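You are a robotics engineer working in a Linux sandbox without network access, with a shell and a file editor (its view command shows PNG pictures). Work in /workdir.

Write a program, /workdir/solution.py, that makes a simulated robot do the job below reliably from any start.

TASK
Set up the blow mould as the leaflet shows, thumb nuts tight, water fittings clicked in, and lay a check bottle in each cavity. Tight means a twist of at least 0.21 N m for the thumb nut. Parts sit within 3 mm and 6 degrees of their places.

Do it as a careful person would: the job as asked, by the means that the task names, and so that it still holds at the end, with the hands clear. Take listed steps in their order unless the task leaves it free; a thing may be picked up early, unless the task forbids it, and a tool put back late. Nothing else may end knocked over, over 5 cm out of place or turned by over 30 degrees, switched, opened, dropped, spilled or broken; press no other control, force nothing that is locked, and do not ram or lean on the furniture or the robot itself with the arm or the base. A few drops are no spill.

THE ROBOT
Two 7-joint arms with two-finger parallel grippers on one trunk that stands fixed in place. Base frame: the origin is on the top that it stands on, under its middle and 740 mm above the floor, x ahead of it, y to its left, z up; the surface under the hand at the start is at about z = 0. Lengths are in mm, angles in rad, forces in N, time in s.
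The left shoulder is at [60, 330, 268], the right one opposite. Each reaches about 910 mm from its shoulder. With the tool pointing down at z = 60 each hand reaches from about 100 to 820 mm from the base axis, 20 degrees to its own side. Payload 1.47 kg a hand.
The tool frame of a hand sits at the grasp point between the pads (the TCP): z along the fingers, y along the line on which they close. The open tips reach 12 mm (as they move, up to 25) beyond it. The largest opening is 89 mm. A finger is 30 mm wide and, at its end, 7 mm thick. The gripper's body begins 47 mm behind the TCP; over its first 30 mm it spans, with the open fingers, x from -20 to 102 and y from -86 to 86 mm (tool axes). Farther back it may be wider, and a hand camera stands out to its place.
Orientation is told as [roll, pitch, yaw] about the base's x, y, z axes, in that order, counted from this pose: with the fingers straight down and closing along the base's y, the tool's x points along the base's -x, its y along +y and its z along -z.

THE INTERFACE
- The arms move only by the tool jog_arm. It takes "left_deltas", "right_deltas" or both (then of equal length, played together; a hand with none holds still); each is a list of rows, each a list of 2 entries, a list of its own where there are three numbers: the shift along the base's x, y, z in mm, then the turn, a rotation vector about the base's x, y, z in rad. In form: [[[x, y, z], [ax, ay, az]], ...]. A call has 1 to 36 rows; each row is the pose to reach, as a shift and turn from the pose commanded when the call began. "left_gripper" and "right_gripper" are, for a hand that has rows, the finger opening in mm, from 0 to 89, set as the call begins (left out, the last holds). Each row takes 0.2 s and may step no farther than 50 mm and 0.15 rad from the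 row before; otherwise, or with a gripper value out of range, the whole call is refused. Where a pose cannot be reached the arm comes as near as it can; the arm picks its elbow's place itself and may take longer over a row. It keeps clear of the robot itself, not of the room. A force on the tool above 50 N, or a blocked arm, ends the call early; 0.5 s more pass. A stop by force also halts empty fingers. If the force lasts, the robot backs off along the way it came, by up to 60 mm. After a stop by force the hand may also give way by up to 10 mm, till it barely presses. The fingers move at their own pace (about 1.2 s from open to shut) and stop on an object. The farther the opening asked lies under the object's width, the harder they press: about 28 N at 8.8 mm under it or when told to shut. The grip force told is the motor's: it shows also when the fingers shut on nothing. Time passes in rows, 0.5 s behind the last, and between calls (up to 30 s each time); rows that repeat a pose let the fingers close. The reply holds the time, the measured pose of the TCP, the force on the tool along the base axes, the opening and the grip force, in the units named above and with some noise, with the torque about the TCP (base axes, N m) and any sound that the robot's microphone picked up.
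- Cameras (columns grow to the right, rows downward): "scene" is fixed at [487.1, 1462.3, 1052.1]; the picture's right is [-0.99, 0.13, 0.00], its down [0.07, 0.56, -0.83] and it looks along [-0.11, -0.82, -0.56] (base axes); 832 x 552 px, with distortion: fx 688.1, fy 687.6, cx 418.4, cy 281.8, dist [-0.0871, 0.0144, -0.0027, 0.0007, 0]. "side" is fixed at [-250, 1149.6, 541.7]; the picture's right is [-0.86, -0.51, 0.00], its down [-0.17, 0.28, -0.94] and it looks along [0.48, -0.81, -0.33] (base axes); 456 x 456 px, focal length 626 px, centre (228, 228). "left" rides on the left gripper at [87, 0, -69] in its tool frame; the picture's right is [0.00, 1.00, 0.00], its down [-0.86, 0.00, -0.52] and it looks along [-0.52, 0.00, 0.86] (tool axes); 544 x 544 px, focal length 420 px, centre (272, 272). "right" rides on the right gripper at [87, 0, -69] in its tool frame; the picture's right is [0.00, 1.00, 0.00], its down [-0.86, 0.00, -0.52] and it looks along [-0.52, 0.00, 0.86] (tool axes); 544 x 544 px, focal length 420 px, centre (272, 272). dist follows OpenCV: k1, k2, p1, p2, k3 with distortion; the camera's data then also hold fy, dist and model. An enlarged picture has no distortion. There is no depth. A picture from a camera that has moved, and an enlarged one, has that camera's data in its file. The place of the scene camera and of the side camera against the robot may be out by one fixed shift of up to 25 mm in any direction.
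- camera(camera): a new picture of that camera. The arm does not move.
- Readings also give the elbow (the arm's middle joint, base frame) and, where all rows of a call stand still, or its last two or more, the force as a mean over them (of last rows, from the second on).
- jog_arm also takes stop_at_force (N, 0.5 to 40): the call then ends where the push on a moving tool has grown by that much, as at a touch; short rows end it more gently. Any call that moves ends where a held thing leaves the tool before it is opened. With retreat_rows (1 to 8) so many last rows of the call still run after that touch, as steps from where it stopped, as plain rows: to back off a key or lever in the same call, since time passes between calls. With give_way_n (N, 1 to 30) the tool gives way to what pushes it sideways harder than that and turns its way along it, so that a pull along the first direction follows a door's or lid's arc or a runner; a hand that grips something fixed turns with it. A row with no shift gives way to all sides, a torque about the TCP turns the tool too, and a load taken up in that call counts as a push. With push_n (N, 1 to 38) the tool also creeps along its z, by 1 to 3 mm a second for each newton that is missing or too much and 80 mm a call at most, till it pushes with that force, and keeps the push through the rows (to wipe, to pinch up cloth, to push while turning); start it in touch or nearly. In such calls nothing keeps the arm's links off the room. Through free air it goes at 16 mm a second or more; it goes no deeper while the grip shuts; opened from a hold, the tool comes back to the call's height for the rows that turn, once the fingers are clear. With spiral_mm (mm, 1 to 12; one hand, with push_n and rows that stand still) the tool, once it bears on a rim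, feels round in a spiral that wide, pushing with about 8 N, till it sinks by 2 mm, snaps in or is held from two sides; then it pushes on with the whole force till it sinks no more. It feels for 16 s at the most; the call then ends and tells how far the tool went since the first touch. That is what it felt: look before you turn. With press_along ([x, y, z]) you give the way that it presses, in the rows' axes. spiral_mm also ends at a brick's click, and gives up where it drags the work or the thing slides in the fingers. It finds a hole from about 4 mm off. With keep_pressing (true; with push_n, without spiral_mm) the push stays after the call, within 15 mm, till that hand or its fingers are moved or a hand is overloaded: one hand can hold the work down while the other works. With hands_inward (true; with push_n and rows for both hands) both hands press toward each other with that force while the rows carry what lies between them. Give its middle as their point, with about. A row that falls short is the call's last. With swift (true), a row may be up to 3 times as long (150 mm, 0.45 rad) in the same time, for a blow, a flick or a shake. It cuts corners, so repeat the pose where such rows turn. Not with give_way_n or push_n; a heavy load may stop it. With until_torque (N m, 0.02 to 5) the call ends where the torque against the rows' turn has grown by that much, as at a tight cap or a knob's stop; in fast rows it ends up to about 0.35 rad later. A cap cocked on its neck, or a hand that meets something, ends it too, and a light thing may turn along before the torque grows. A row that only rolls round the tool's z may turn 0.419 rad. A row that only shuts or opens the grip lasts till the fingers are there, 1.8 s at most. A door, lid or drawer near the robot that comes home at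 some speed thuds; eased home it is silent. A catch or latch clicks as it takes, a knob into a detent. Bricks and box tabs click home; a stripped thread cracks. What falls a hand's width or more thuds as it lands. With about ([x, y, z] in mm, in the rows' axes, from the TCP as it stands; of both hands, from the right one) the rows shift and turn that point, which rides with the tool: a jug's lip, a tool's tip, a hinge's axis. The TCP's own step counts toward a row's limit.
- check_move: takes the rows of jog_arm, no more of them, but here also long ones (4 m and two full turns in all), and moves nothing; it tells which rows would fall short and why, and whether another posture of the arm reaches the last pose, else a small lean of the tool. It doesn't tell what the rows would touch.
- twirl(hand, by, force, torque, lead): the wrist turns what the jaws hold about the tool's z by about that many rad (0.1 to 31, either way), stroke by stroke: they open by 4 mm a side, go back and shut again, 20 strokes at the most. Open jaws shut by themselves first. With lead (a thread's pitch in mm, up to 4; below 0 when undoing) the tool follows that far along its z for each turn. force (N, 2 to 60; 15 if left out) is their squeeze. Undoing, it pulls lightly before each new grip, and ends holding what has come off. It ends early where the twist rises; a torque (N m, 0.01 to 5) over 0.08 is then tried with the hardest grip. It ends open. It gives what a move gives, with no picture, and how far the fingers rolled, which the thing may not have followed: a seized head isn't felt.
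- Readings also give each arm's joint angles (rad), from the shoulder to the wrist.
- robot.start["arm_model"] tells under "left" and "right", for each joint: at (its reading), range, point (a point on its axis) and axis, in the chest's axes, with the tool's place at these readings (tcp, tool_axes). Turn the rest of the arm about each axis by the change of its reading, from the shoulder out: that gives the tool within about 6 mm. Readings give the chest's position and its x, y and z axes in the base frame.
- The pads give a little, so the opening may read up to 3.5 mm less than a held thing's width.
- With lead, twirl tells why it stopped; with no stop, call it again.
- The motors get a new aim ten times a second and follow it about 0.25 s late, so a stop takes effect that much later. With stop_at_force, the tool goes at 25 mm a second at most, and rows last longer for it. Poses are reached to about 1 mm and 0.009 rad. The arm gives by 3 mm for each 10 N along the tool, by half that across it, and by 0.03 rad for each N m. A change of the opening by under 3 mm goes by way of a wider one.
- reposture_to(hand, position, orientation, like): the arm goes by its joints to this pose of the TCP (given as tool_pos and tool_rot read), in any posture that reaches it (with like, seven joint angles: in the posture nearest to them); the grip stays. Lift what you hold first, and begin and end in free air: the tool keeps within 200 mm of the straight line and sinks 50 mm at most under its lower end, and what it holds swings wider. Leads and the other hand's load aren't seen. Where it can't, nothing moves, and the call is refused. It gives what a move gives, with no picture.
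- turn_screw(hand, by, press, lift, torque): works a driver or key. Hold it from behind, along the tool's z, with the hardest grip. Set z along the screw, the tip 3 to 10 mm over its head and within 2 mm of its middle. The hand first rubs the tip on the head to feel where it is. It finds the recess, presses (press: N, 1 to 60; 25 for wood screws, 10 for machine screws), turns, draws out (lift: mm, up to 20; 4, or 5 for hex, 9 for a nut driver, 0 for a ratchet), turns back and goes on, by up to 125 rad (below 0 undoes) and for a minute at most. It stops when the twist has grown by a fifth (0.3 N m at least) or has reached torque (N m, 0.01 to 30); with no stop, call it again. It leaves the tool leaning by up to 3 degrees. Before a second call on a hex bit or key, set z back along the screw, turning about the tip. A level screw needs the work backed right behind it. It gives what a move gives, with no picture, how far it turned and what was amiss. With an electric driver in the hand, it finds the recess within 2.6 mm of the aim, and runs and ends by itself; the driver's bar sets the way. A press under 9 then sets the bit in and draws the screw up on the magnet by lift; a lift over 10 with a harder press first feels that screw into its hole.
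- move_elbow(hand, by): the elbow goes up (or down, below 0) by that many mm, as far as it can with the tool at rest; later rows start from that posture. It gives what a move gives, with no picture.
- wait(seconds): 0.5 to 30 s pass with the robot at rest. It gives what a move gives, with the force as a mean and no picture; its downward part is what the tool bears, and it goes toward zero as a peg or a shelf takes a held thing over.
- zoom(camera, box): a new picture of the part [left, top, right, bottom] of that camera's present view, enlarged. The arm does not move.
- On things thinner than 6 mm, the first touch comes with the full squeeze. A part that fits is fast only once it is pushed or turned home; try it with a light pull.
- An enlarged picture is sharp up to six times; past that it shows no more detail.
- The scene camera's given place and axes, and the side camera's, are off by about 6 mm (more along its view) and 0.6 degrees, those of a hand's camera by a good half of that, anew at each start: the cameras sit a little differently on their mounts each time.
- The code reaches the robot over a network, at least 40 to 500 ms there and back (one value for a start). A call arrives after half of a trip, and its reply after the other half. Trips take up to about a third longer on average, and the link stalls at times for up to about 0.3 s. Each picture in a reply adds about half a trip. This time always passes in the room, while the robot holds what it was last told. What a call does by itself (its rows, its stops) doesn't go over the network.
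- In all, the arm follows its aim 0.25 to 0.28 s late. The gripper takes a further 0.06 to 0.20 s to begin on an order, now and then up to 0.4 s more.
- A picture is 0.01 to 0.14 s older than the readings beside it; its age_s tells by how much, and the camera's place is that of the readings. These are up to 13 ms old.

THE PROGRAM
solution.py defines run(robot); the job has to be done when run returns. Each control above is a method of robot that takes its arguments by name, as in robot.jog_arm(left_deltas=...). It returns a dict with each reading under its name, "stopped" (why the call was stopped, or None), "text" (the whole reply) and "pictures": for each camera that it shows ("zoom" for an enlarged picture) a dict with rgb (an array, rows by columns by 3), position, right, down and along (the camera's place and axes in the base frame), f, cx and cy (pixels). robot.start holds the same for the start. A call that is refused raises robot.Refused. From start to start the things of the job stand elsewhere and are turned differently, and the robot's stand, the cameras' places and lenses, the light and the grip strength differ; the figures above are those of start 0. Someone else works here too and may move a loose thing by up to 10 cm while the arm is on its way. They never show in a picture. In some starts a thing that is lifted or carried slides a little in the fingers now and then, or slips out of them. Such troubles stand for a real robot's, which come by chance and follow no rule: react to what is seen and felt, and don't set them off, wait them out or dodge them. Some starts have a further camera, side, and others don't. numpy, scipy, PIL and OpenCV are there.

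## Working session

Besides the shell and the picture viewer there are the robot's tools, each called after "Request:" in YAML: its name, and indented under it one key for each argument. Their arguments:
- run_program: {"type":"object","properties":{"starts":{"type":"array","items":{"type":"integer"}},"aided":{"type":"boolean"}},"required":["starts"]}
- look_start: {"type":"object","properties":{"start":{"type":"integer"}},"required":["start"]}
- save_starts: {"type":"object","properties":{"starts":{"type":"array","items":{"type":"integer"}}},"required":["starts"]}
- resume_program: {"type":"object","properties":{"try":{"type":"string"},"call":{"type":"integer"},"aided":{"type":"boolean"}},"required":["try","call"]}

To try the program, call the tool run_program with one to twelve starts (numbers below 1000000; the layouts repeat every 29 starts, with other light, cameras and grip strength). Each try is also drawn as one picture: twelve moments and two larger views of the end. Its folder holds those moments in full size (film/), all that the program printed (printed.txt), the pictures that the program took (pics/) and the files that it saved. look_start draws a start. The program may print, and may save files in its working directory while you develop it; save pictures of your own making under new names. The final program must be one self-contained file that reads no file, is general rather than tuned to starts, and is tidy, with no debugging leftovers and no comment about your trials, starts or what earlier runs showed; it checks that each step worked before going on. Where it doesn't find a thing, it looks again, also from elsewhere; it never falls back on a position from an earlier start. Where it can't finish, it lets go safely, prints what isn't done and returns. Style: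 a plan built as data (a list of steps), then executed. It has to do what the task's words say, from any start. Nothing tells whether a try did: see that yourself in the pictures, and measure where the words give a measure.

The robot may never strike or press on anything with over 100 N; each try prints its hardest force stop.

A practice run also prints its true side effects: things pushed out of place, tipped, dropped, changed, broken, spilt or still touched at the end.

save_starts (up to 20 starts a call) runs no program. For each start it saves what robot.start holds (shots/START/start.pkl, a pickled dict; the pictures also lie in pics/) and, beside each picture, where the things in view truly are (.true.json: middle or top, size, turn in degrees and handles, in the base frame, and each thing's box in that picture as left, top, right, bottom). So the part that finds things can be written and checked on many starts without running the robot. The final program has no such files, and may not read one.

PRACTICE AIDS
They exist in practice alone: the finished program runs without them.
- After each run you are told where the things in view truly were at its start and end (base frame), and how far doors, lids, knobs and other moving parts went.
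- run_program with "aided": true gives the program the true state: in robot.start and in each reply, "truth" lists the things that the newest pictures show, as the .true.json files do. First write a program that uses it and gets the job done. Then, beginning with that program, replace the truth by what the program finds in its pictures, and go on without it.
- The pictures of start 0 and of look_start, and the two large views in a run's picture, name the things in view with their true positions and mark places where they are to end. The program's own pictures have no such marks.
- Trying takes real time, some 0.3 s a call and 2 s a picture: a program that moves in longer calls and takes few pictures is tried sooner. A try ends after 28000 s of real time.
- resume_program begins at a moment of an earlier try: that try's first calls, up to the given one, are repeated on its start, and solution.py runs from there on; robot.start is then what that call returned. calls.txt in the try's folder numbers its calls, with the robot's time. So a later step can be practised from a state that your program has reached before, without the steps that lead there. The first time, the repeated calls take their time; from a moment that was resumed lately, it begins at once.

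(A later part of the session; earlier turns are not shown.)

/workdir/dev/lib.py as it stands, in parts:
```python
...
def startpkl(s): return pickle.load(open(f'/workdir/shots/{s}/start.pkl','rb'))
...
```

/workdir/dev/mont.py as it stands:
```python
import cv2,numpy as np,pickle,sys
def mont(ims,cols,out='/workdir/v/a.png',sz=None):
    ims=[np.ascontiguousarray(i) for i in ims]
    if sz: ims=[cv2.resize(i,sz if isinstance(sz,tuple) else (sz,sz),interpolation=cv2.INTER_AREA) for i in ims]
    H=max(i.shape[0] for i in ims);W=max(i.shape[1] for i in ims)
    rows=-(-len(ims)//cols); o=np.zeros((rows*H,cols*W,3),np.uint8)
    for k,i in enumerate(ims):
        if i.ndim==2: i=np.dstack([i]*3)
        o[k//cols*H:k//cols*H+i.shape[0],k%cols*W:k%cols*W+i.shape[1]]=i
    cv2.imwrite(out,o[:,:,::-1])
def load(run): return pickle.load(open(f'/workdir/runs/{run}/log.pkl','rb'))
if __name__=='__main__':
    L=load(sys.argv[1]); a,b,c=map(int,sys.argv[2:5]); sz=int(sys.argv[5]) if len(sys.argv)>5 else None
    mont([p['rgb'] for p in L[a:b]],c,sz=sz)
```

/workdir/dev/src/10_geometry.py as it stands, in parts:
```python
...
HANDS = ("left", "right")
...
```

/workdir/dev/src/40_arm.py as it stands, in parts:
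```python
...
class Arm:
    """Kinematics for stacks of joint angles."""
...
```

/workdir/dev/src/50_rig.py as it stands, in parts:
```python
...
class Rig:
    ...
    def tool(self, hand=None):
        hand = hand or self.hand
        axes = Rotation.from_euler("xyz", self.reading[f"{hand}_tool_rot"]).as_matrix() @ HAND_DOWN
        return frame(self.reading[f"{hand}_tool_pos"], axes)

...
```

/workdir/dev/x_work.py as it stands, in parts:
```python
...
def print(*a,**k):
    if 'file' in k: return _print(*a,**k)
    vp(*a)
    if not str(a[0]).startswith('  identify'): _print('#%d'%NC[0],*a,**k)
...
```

View /workdir/v/a.png

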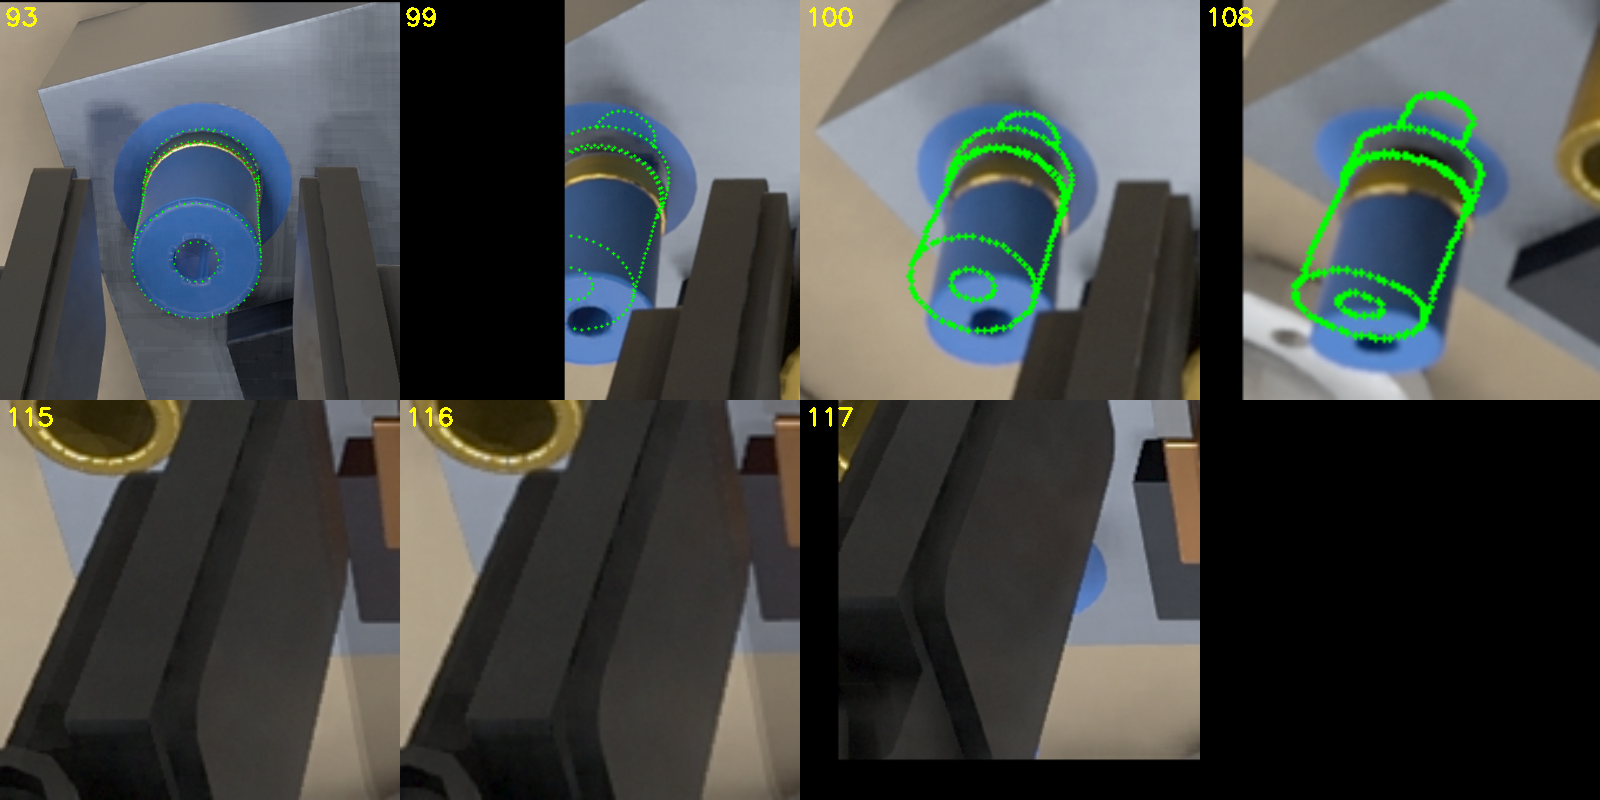

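View /workdir/v/b.png

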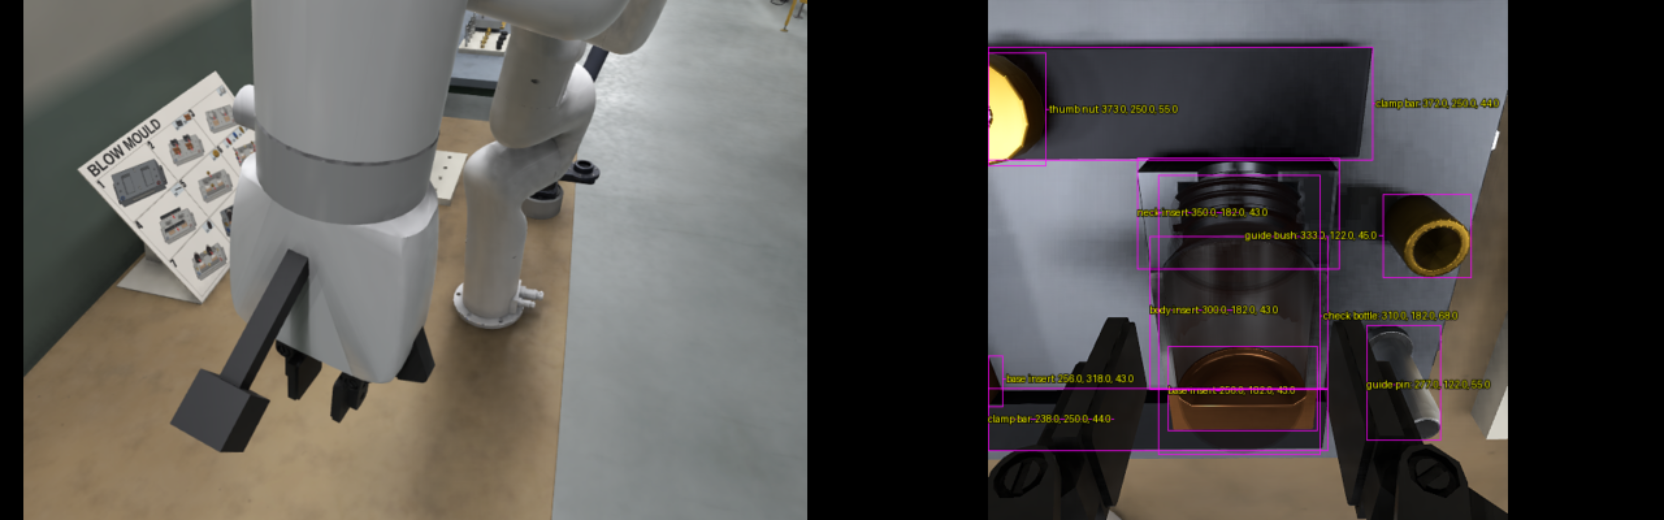

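```bash
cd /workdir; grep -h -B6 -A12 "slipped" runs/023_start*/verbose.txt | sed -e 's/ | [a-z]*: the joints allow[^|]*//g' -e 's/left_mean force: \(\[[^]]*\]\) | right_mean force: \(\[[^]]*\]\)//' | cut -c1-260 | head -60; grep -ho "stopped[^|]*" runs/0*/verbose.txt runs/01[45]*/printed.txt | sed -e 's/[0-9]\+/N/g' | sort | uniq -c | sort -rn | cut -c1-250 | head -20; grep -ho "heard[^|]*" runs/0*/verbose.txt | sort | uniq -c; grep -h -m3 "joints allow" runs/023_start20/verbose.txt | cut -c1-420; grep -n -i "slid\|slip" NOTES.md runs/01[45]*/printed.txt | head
```

```text
     31 stopped in row N (left hand): the force on the tool changed by as much as was asked; the commanded pose now lies on the row's line, as far along as the tool got
     28 stopped in row N (right hand): the force on the tool changed by as much as was asked; the commanded pose now lies on the row's line, as far along as the tool got
      7 stopped in row N (left hand): it sank and bears again, or is held from two sides; the commanded pose is now the measured one
      6 stopped: the twist at the wrist rose to the torque asked for
      6 stopped in row N (left hand): the force on the tool changed by as much as was asked; the commanded pose now lies on the row's line, as far along as the tool got ["stopped in row N (left hand): the force on the tool changed by as much as was a
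      5 stopped in row N (right hand): the force on the tool changed by as much as was asked; the commanded pose now lies on the row's line, as far along as the tool got ["stopped in row N (right hand): the force on the tool changed by as much as was
      3 stopped: the jaws are shut, and hold nothing']
      3 stopped in row N (right hand): it sank and bears again, or is held from two sides; the commanded pose is now the measured one
      2 stopped: the grip shut on nothing
      4 heard: snap
      2 heard: snap 
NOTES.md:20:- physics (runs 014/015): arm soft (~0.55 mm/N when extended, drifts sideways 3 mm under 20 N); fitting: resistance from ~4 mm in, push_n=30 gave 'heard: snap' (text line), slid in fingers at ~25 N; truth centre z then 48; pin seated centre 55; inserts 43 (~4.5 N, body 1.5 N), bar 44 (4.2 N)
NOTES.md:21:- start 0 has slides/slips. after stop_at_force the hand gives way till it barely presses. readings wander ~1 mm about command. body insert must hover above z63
```

```bash
cd /workdir; grep -h -B3 -A2 "hold nothing" runs/01[45]*/printed.txt | cut -c1-420 | head -40; grep -h "joints allow\|turn about the tool" runs/0*/printed.txt runs/0*/verbose.txt | head -2 | cut -c1-500; grep -n "not seen\|put back\|does not\|not where\|reached\|squarely" runs/023_start6/verbose.txt runs/023_start17/verbose.txt runs/023_start20/verbose.txt | cut -c1-200
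```

```text
nut hover 279.7 [236.8, 51.0, 102.7] [0.0, 0.002, -1.571] F [0.4, 0.1, -1.0] T [0.0, -0.03, -0.01] gap 0.1 22.3 None []
nut in (want 77.8) 282.8 [237.2, 50.1, 82.3] [0.0, 0.002, -1.571] F [0.1, 0.9, 0.2] T [-0.01, -0.01, -0.01] gap 0.1 21.9 stopped in row 10 (right hand): the force on the tool changed by as much as was asked; the commanded pose now lies on the row's line, as far along as the tool got ["stopped in row 10 (right hand): the force on the tool changed by as much as was asked; the commanded pose now lies on the row's line, 
   284.1 [237.2, 50.0, 82.3] [0.0, 0.002, -1.571] F [0.4, 0.2, -0.1] T [-0.03, 0.0, 0.0] gap 0.1 22.2 None []
twirl 286.4 [237.2, 50.1, 82.3] [0.0, 0.002, -1.571] F [0.0, -0.5, 0.9] T [-0.01, 0.03, 0.01] gap 0.1 22.0 the jaws are shut, and hold nothing ['fingers rolled: 0.0', 'strokes: 0', 'stopped: the jaws are shut, and hold nothing']
twirl 289.1 [237.2, 50.1, 82.3] [0.0, 0.002, -1.571] F [0.2, -0.5, 0.0] T [0.03, -0.02, 0.02] gap 0.1 21.7 the jaws are shut, and hold nothing ['fingers rolled: 0.0', 'strokes: 0', 'stopped: the jaws are shut, and hold nothing']
twirl 291.8 [237.2, 50.1, 82.3] [0.0, 0.002, -1.571] F [-0.2, -0.2, 0.8] T [0.0, 0.02, 0.02] gap 0.1 22.9 the jaws are shut, and hold nothing ['fingers rolled: 0.0', 'strokes: 0', 'stopped: the jaws are shut, and hold nothing']
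nut open 293.8 [237.2, 50.0, 82.3] [0.0, 0.002, -1.571] F [0.3, -0.6, -0.2] T [0.02, 0.01, -0.01] gap 37.0 0.0 None []
blue down 304.2 [466.4, -72.3, 45.5] [0.0, 0.002, -1.569] F [0.5, -0.1, 0.1] T [0.02, 0.02, 0.03] gap 30.9 0.1 None []
right joints allow a turn about the tool's z of: [6.283, -1.222]
chest axes: [[1.0, -0.0001, 0.0], [0.0001, 1.0, 0.0], [0.0, 0.0, 1.0]] dict_keys(['stopped', 'text', 't', 'left_tool_pos', 'left_tool_rot', 'left_contact_force', 'left_wrist_torque', 'left_finger_gap', 'left_finger_force', 'left_joint angles', 'left_elbow', 'right_tool_pos', 'right_tool_rot', 'right_contact_force', 'right_wrist_torque', 'right_finger_gap', 'right_finger_force', 'right_joint angles', 'right_elbow', "right joints allow a turn about the tool's z of", 'chest position', 'chest axes',
runs/023_start6/verbose.txt:448:guide pin on the red side: the guide pin was put back
runs/023_start20/verbose.txt:427:guide pin on the red side: the hand does not get at the guide pin
```

```bash
cd /workdir; cat > dev/t_tmp.py <<'E'
exec(open('/workdir/dev/lib.py').read())
s=startpkl(0)
for h in HANDS:
    a=Arm(s,h); print(a.limits.T, a.axes[6]@a.tool[:3,2])
E
python3 dev/t_tmp.py; sed -n 420,432p runs/023_start20/verbose.txt | cut -c1-200; sed -n 425,450p runs/023_start6/verbose.txt | cut -c1-200
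```

```text
[[-3.05 -2.02 -3.05 -0.05 -3.05 -1.66 -3.05]
 [ 3.05  2.06  3.05  3.16  3.05  3.11  3.05]] -0.9999999999999993
[[-3.05 -2.02 -3.05 -0.05 -3.05 -1.66 -3.05]
 [ 3.05  2.06  3.05  3.16  3.05  3.11  3.05]] 0.9999999999999015
 move guide pin [ 153. -268.   28.] left c2.0(0.7 0.5 0.5) tilt 15->15 open 14 tip [ 4.  0. 22.] end [ 277. -278.   27.] 1s
   #433 repos r    -> [ 536.6 -465.1  300.4] F [0.6 0.2 0.8] gap 23.9 
   #434 repos r    -> [ 116.4 -830.6  409.2] F [-1.1  0.1 -0.1] gap 23.9 
   #435 repos l    -> [613.2 281.1 415.4] F [1.2 0.8 0.9] gap 26.6 
   #436 repos l    -> [ 153.9 -268.5  120.4] F [ 0.6 -0.2 -0.3] gap 26.5 
   #437 jog_a l [0 0 0] 1 {'left_gripper': 28.0} -> [ 154.9 -268.7  120.7] F [0.2 0.8 0.4] gap 27.6 left_mean force: [-0.18, 0.02, -0.14] | right_mean force: [-0.01, -0.08, 0.15]
  sight v105 guide pin shift [ 0.46 -0.91  0.  ] turn 0.000 merit 0.79
guide pin on the red side: the hand does not get at the guide pin
 move guide pin [ 153. -269.   28.] left c1.5(0.7 0.4 0.4) tilt 15->15 open 14 tip [ 4.  0. 22.] end [ 277. -278.   27.] 1s
   #440 repos l    -> [ 155.2 -268.9  230.8] F [-0.3 -0.2 -0.4] gap 27.6 
   #441 repos l    -> [ 153.4 -266.2  231.3] F [-0.2 -0.1  0.1] gap 27.6 
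   #442 repos l    -> [ 153.7 -266.8  121.3] F [-0.5 -0.6 -0.1] gap 27.6 
   #443 jog_a l [0 0 0] 1 {'left_gripper': 28.0} -> [ 153.8 -266.8  121.3] F [ 0.3  0.3 -0.2] gap 27.6 left_mean force: [-0.54, 0.19, 0.11] | right_mean force: [0.07, 0.03, 0.21]
   #442 jog_a r [0 0 0] 1 {'right_gripper': 24.0} -> [333.8  75.9  74.1] F [1.4 0.5 0.3] gap 23.6 left_mean force: [-0.16, -0.13, 0.38] | right_mean force: [-0.21, -0.12, 0.67] | 
   #443 jog_a r [-0.  -0.  25.5] 3  -> [333.7  75.8 100.7] F [ 1.3 -0.6 -0.5] gap 23.6 
  sight v113 guide pin shift [-0.14 -0.29  0.  ] turn 0.000 merit 0.80
== STEP guide pin on the red side call 444 real 1262
 move guide pin [ 417. -200.   28.] right c1.6(1.1 0.1 0.4) tilt 0->0 open 14 tip [ 9.  0. 22.] end [ 276. -179.   27.] 1s
   #445 repos r    -> [334.   75.8 125.8] F [-0.7  0.3  1. ] gap 23.6 
   #446 repos r    -> [ 425.3 -202.5  147.5] F [-0.2  1.5  0. ] gap 23.6 
   #447 repos r    -> [ 426.  -202.6  122.2] F [ 0.3 -0.4  0.1] gap 23.6 
   #448 jog_a r [0 0 0] 1 {'right_gripper': 28.0} -> [ 425.9 -202.6  122.2] F [-0.3  0.9  0.2] gap 27.7 left_mean force: [0.18, 0.3, -0.3] | right_mean force: [0.0, 0.23, -0.06] | 
  sight v114 guide pin shift [ 0.62  0.03 -0.  ] turn 0.000 merit 0.78
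   #451 jog_a r [  0.6   0.  -59. ] 12 {'stop_at_force': 4.0} -> [ 426.5 -203.2   62.6] F [ 0.2 -0.4  0. ] gap 27.7 
   #452 jog_a r [-0.3  0.4  0.2] 1  -> [ 426.2 -203.    62.7] F [-0.4 -0.5 -0.8] gap 27.7 
   #453 jog_a r [ -0.  -0. -16.] 7 {'stop_at_force': 4.0} -> [ 425.7 -201.5   46.9] F [-0.6  0.6 -0.6] gap 27.7 
   #454 jog_a r [0 0 0] 1 {'right_gripper': 0.0} -> [ 425.4 -202.3   46.6] F [ 0.1  0.4 -1.4] gap 14.1 left_mean force: [-0.18, 0.12, 0.11] | right_mean force: [0.16, -0.04, 0.04] | 
   #455 jog_a r [ 0.   0.  74.4] 8  -> [ 425.8 -202.7  122.3] F [-0.6  0.3 -0.9] gap 14.1 
   #456 repos r    -> [ 285.  -181.5  121.5] F [-0.6 -0.1 -0.3] gap 14.1 
  grasp v115 slide [  6.62   0.02 -10.08] turn [  -0.4  -255.54   -0.06] agree [0.45 0.58]
  mould v116 vs own [ 0.19 -0.    0.  ] vs mean [ 0.57 -0.27  0.  ] yaw -0.8 agree 0.80
guide pin on the red side: the guide pin has slid too far in the fingers
   #459 repos r    -> [ 433.8 -204.8  108. ] F [ 0.1 -0.2  0.3] gap 14.1 
   #460 jog_a r [ -0.  -0. -65.] 14 {'stop_at_force': 2.5} -> [ 434.3 -204.4   44. ] F [ 0.1 -0.1  0.1] gap 14.1 | stopped in row 14 (right hand): the force on the tool changed by as much as was asked
   #461 jog_a r [0 0 0] 1 {'right_gripper': 28.0} -> [ 434.2 -204.4   43.9] F [ 1.5  0.9 -0.2] gap 27.9 left_mean force: [0.22, 0.1, -0.18] | right_mean force: [-0.09, -0.18, -0.14] | 
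   #462 jog_a r [ 0.   0.  58.9] 6  -> [ 433.1 -204.5  102.6] F [-0.6  0.1 -0.2] gap 27.9 
guide pin on the red side: the guide pin was put back
   #463 repos r    -> [ 341.8 -179.6  243.2] F [0.5 0.1 0.2] gap 27.9 
   #464 jog_a r [0 0 0] 1 {'right_gripper': 89.0} -> [ 342.2 -179.7  243.6] F [-0.4 -1.3 -0.4] gap 88.3 left_mean force: [0.02, 0.1, 0.13] | right_mean force: [0.1, -0.12, -0.25] | 
```

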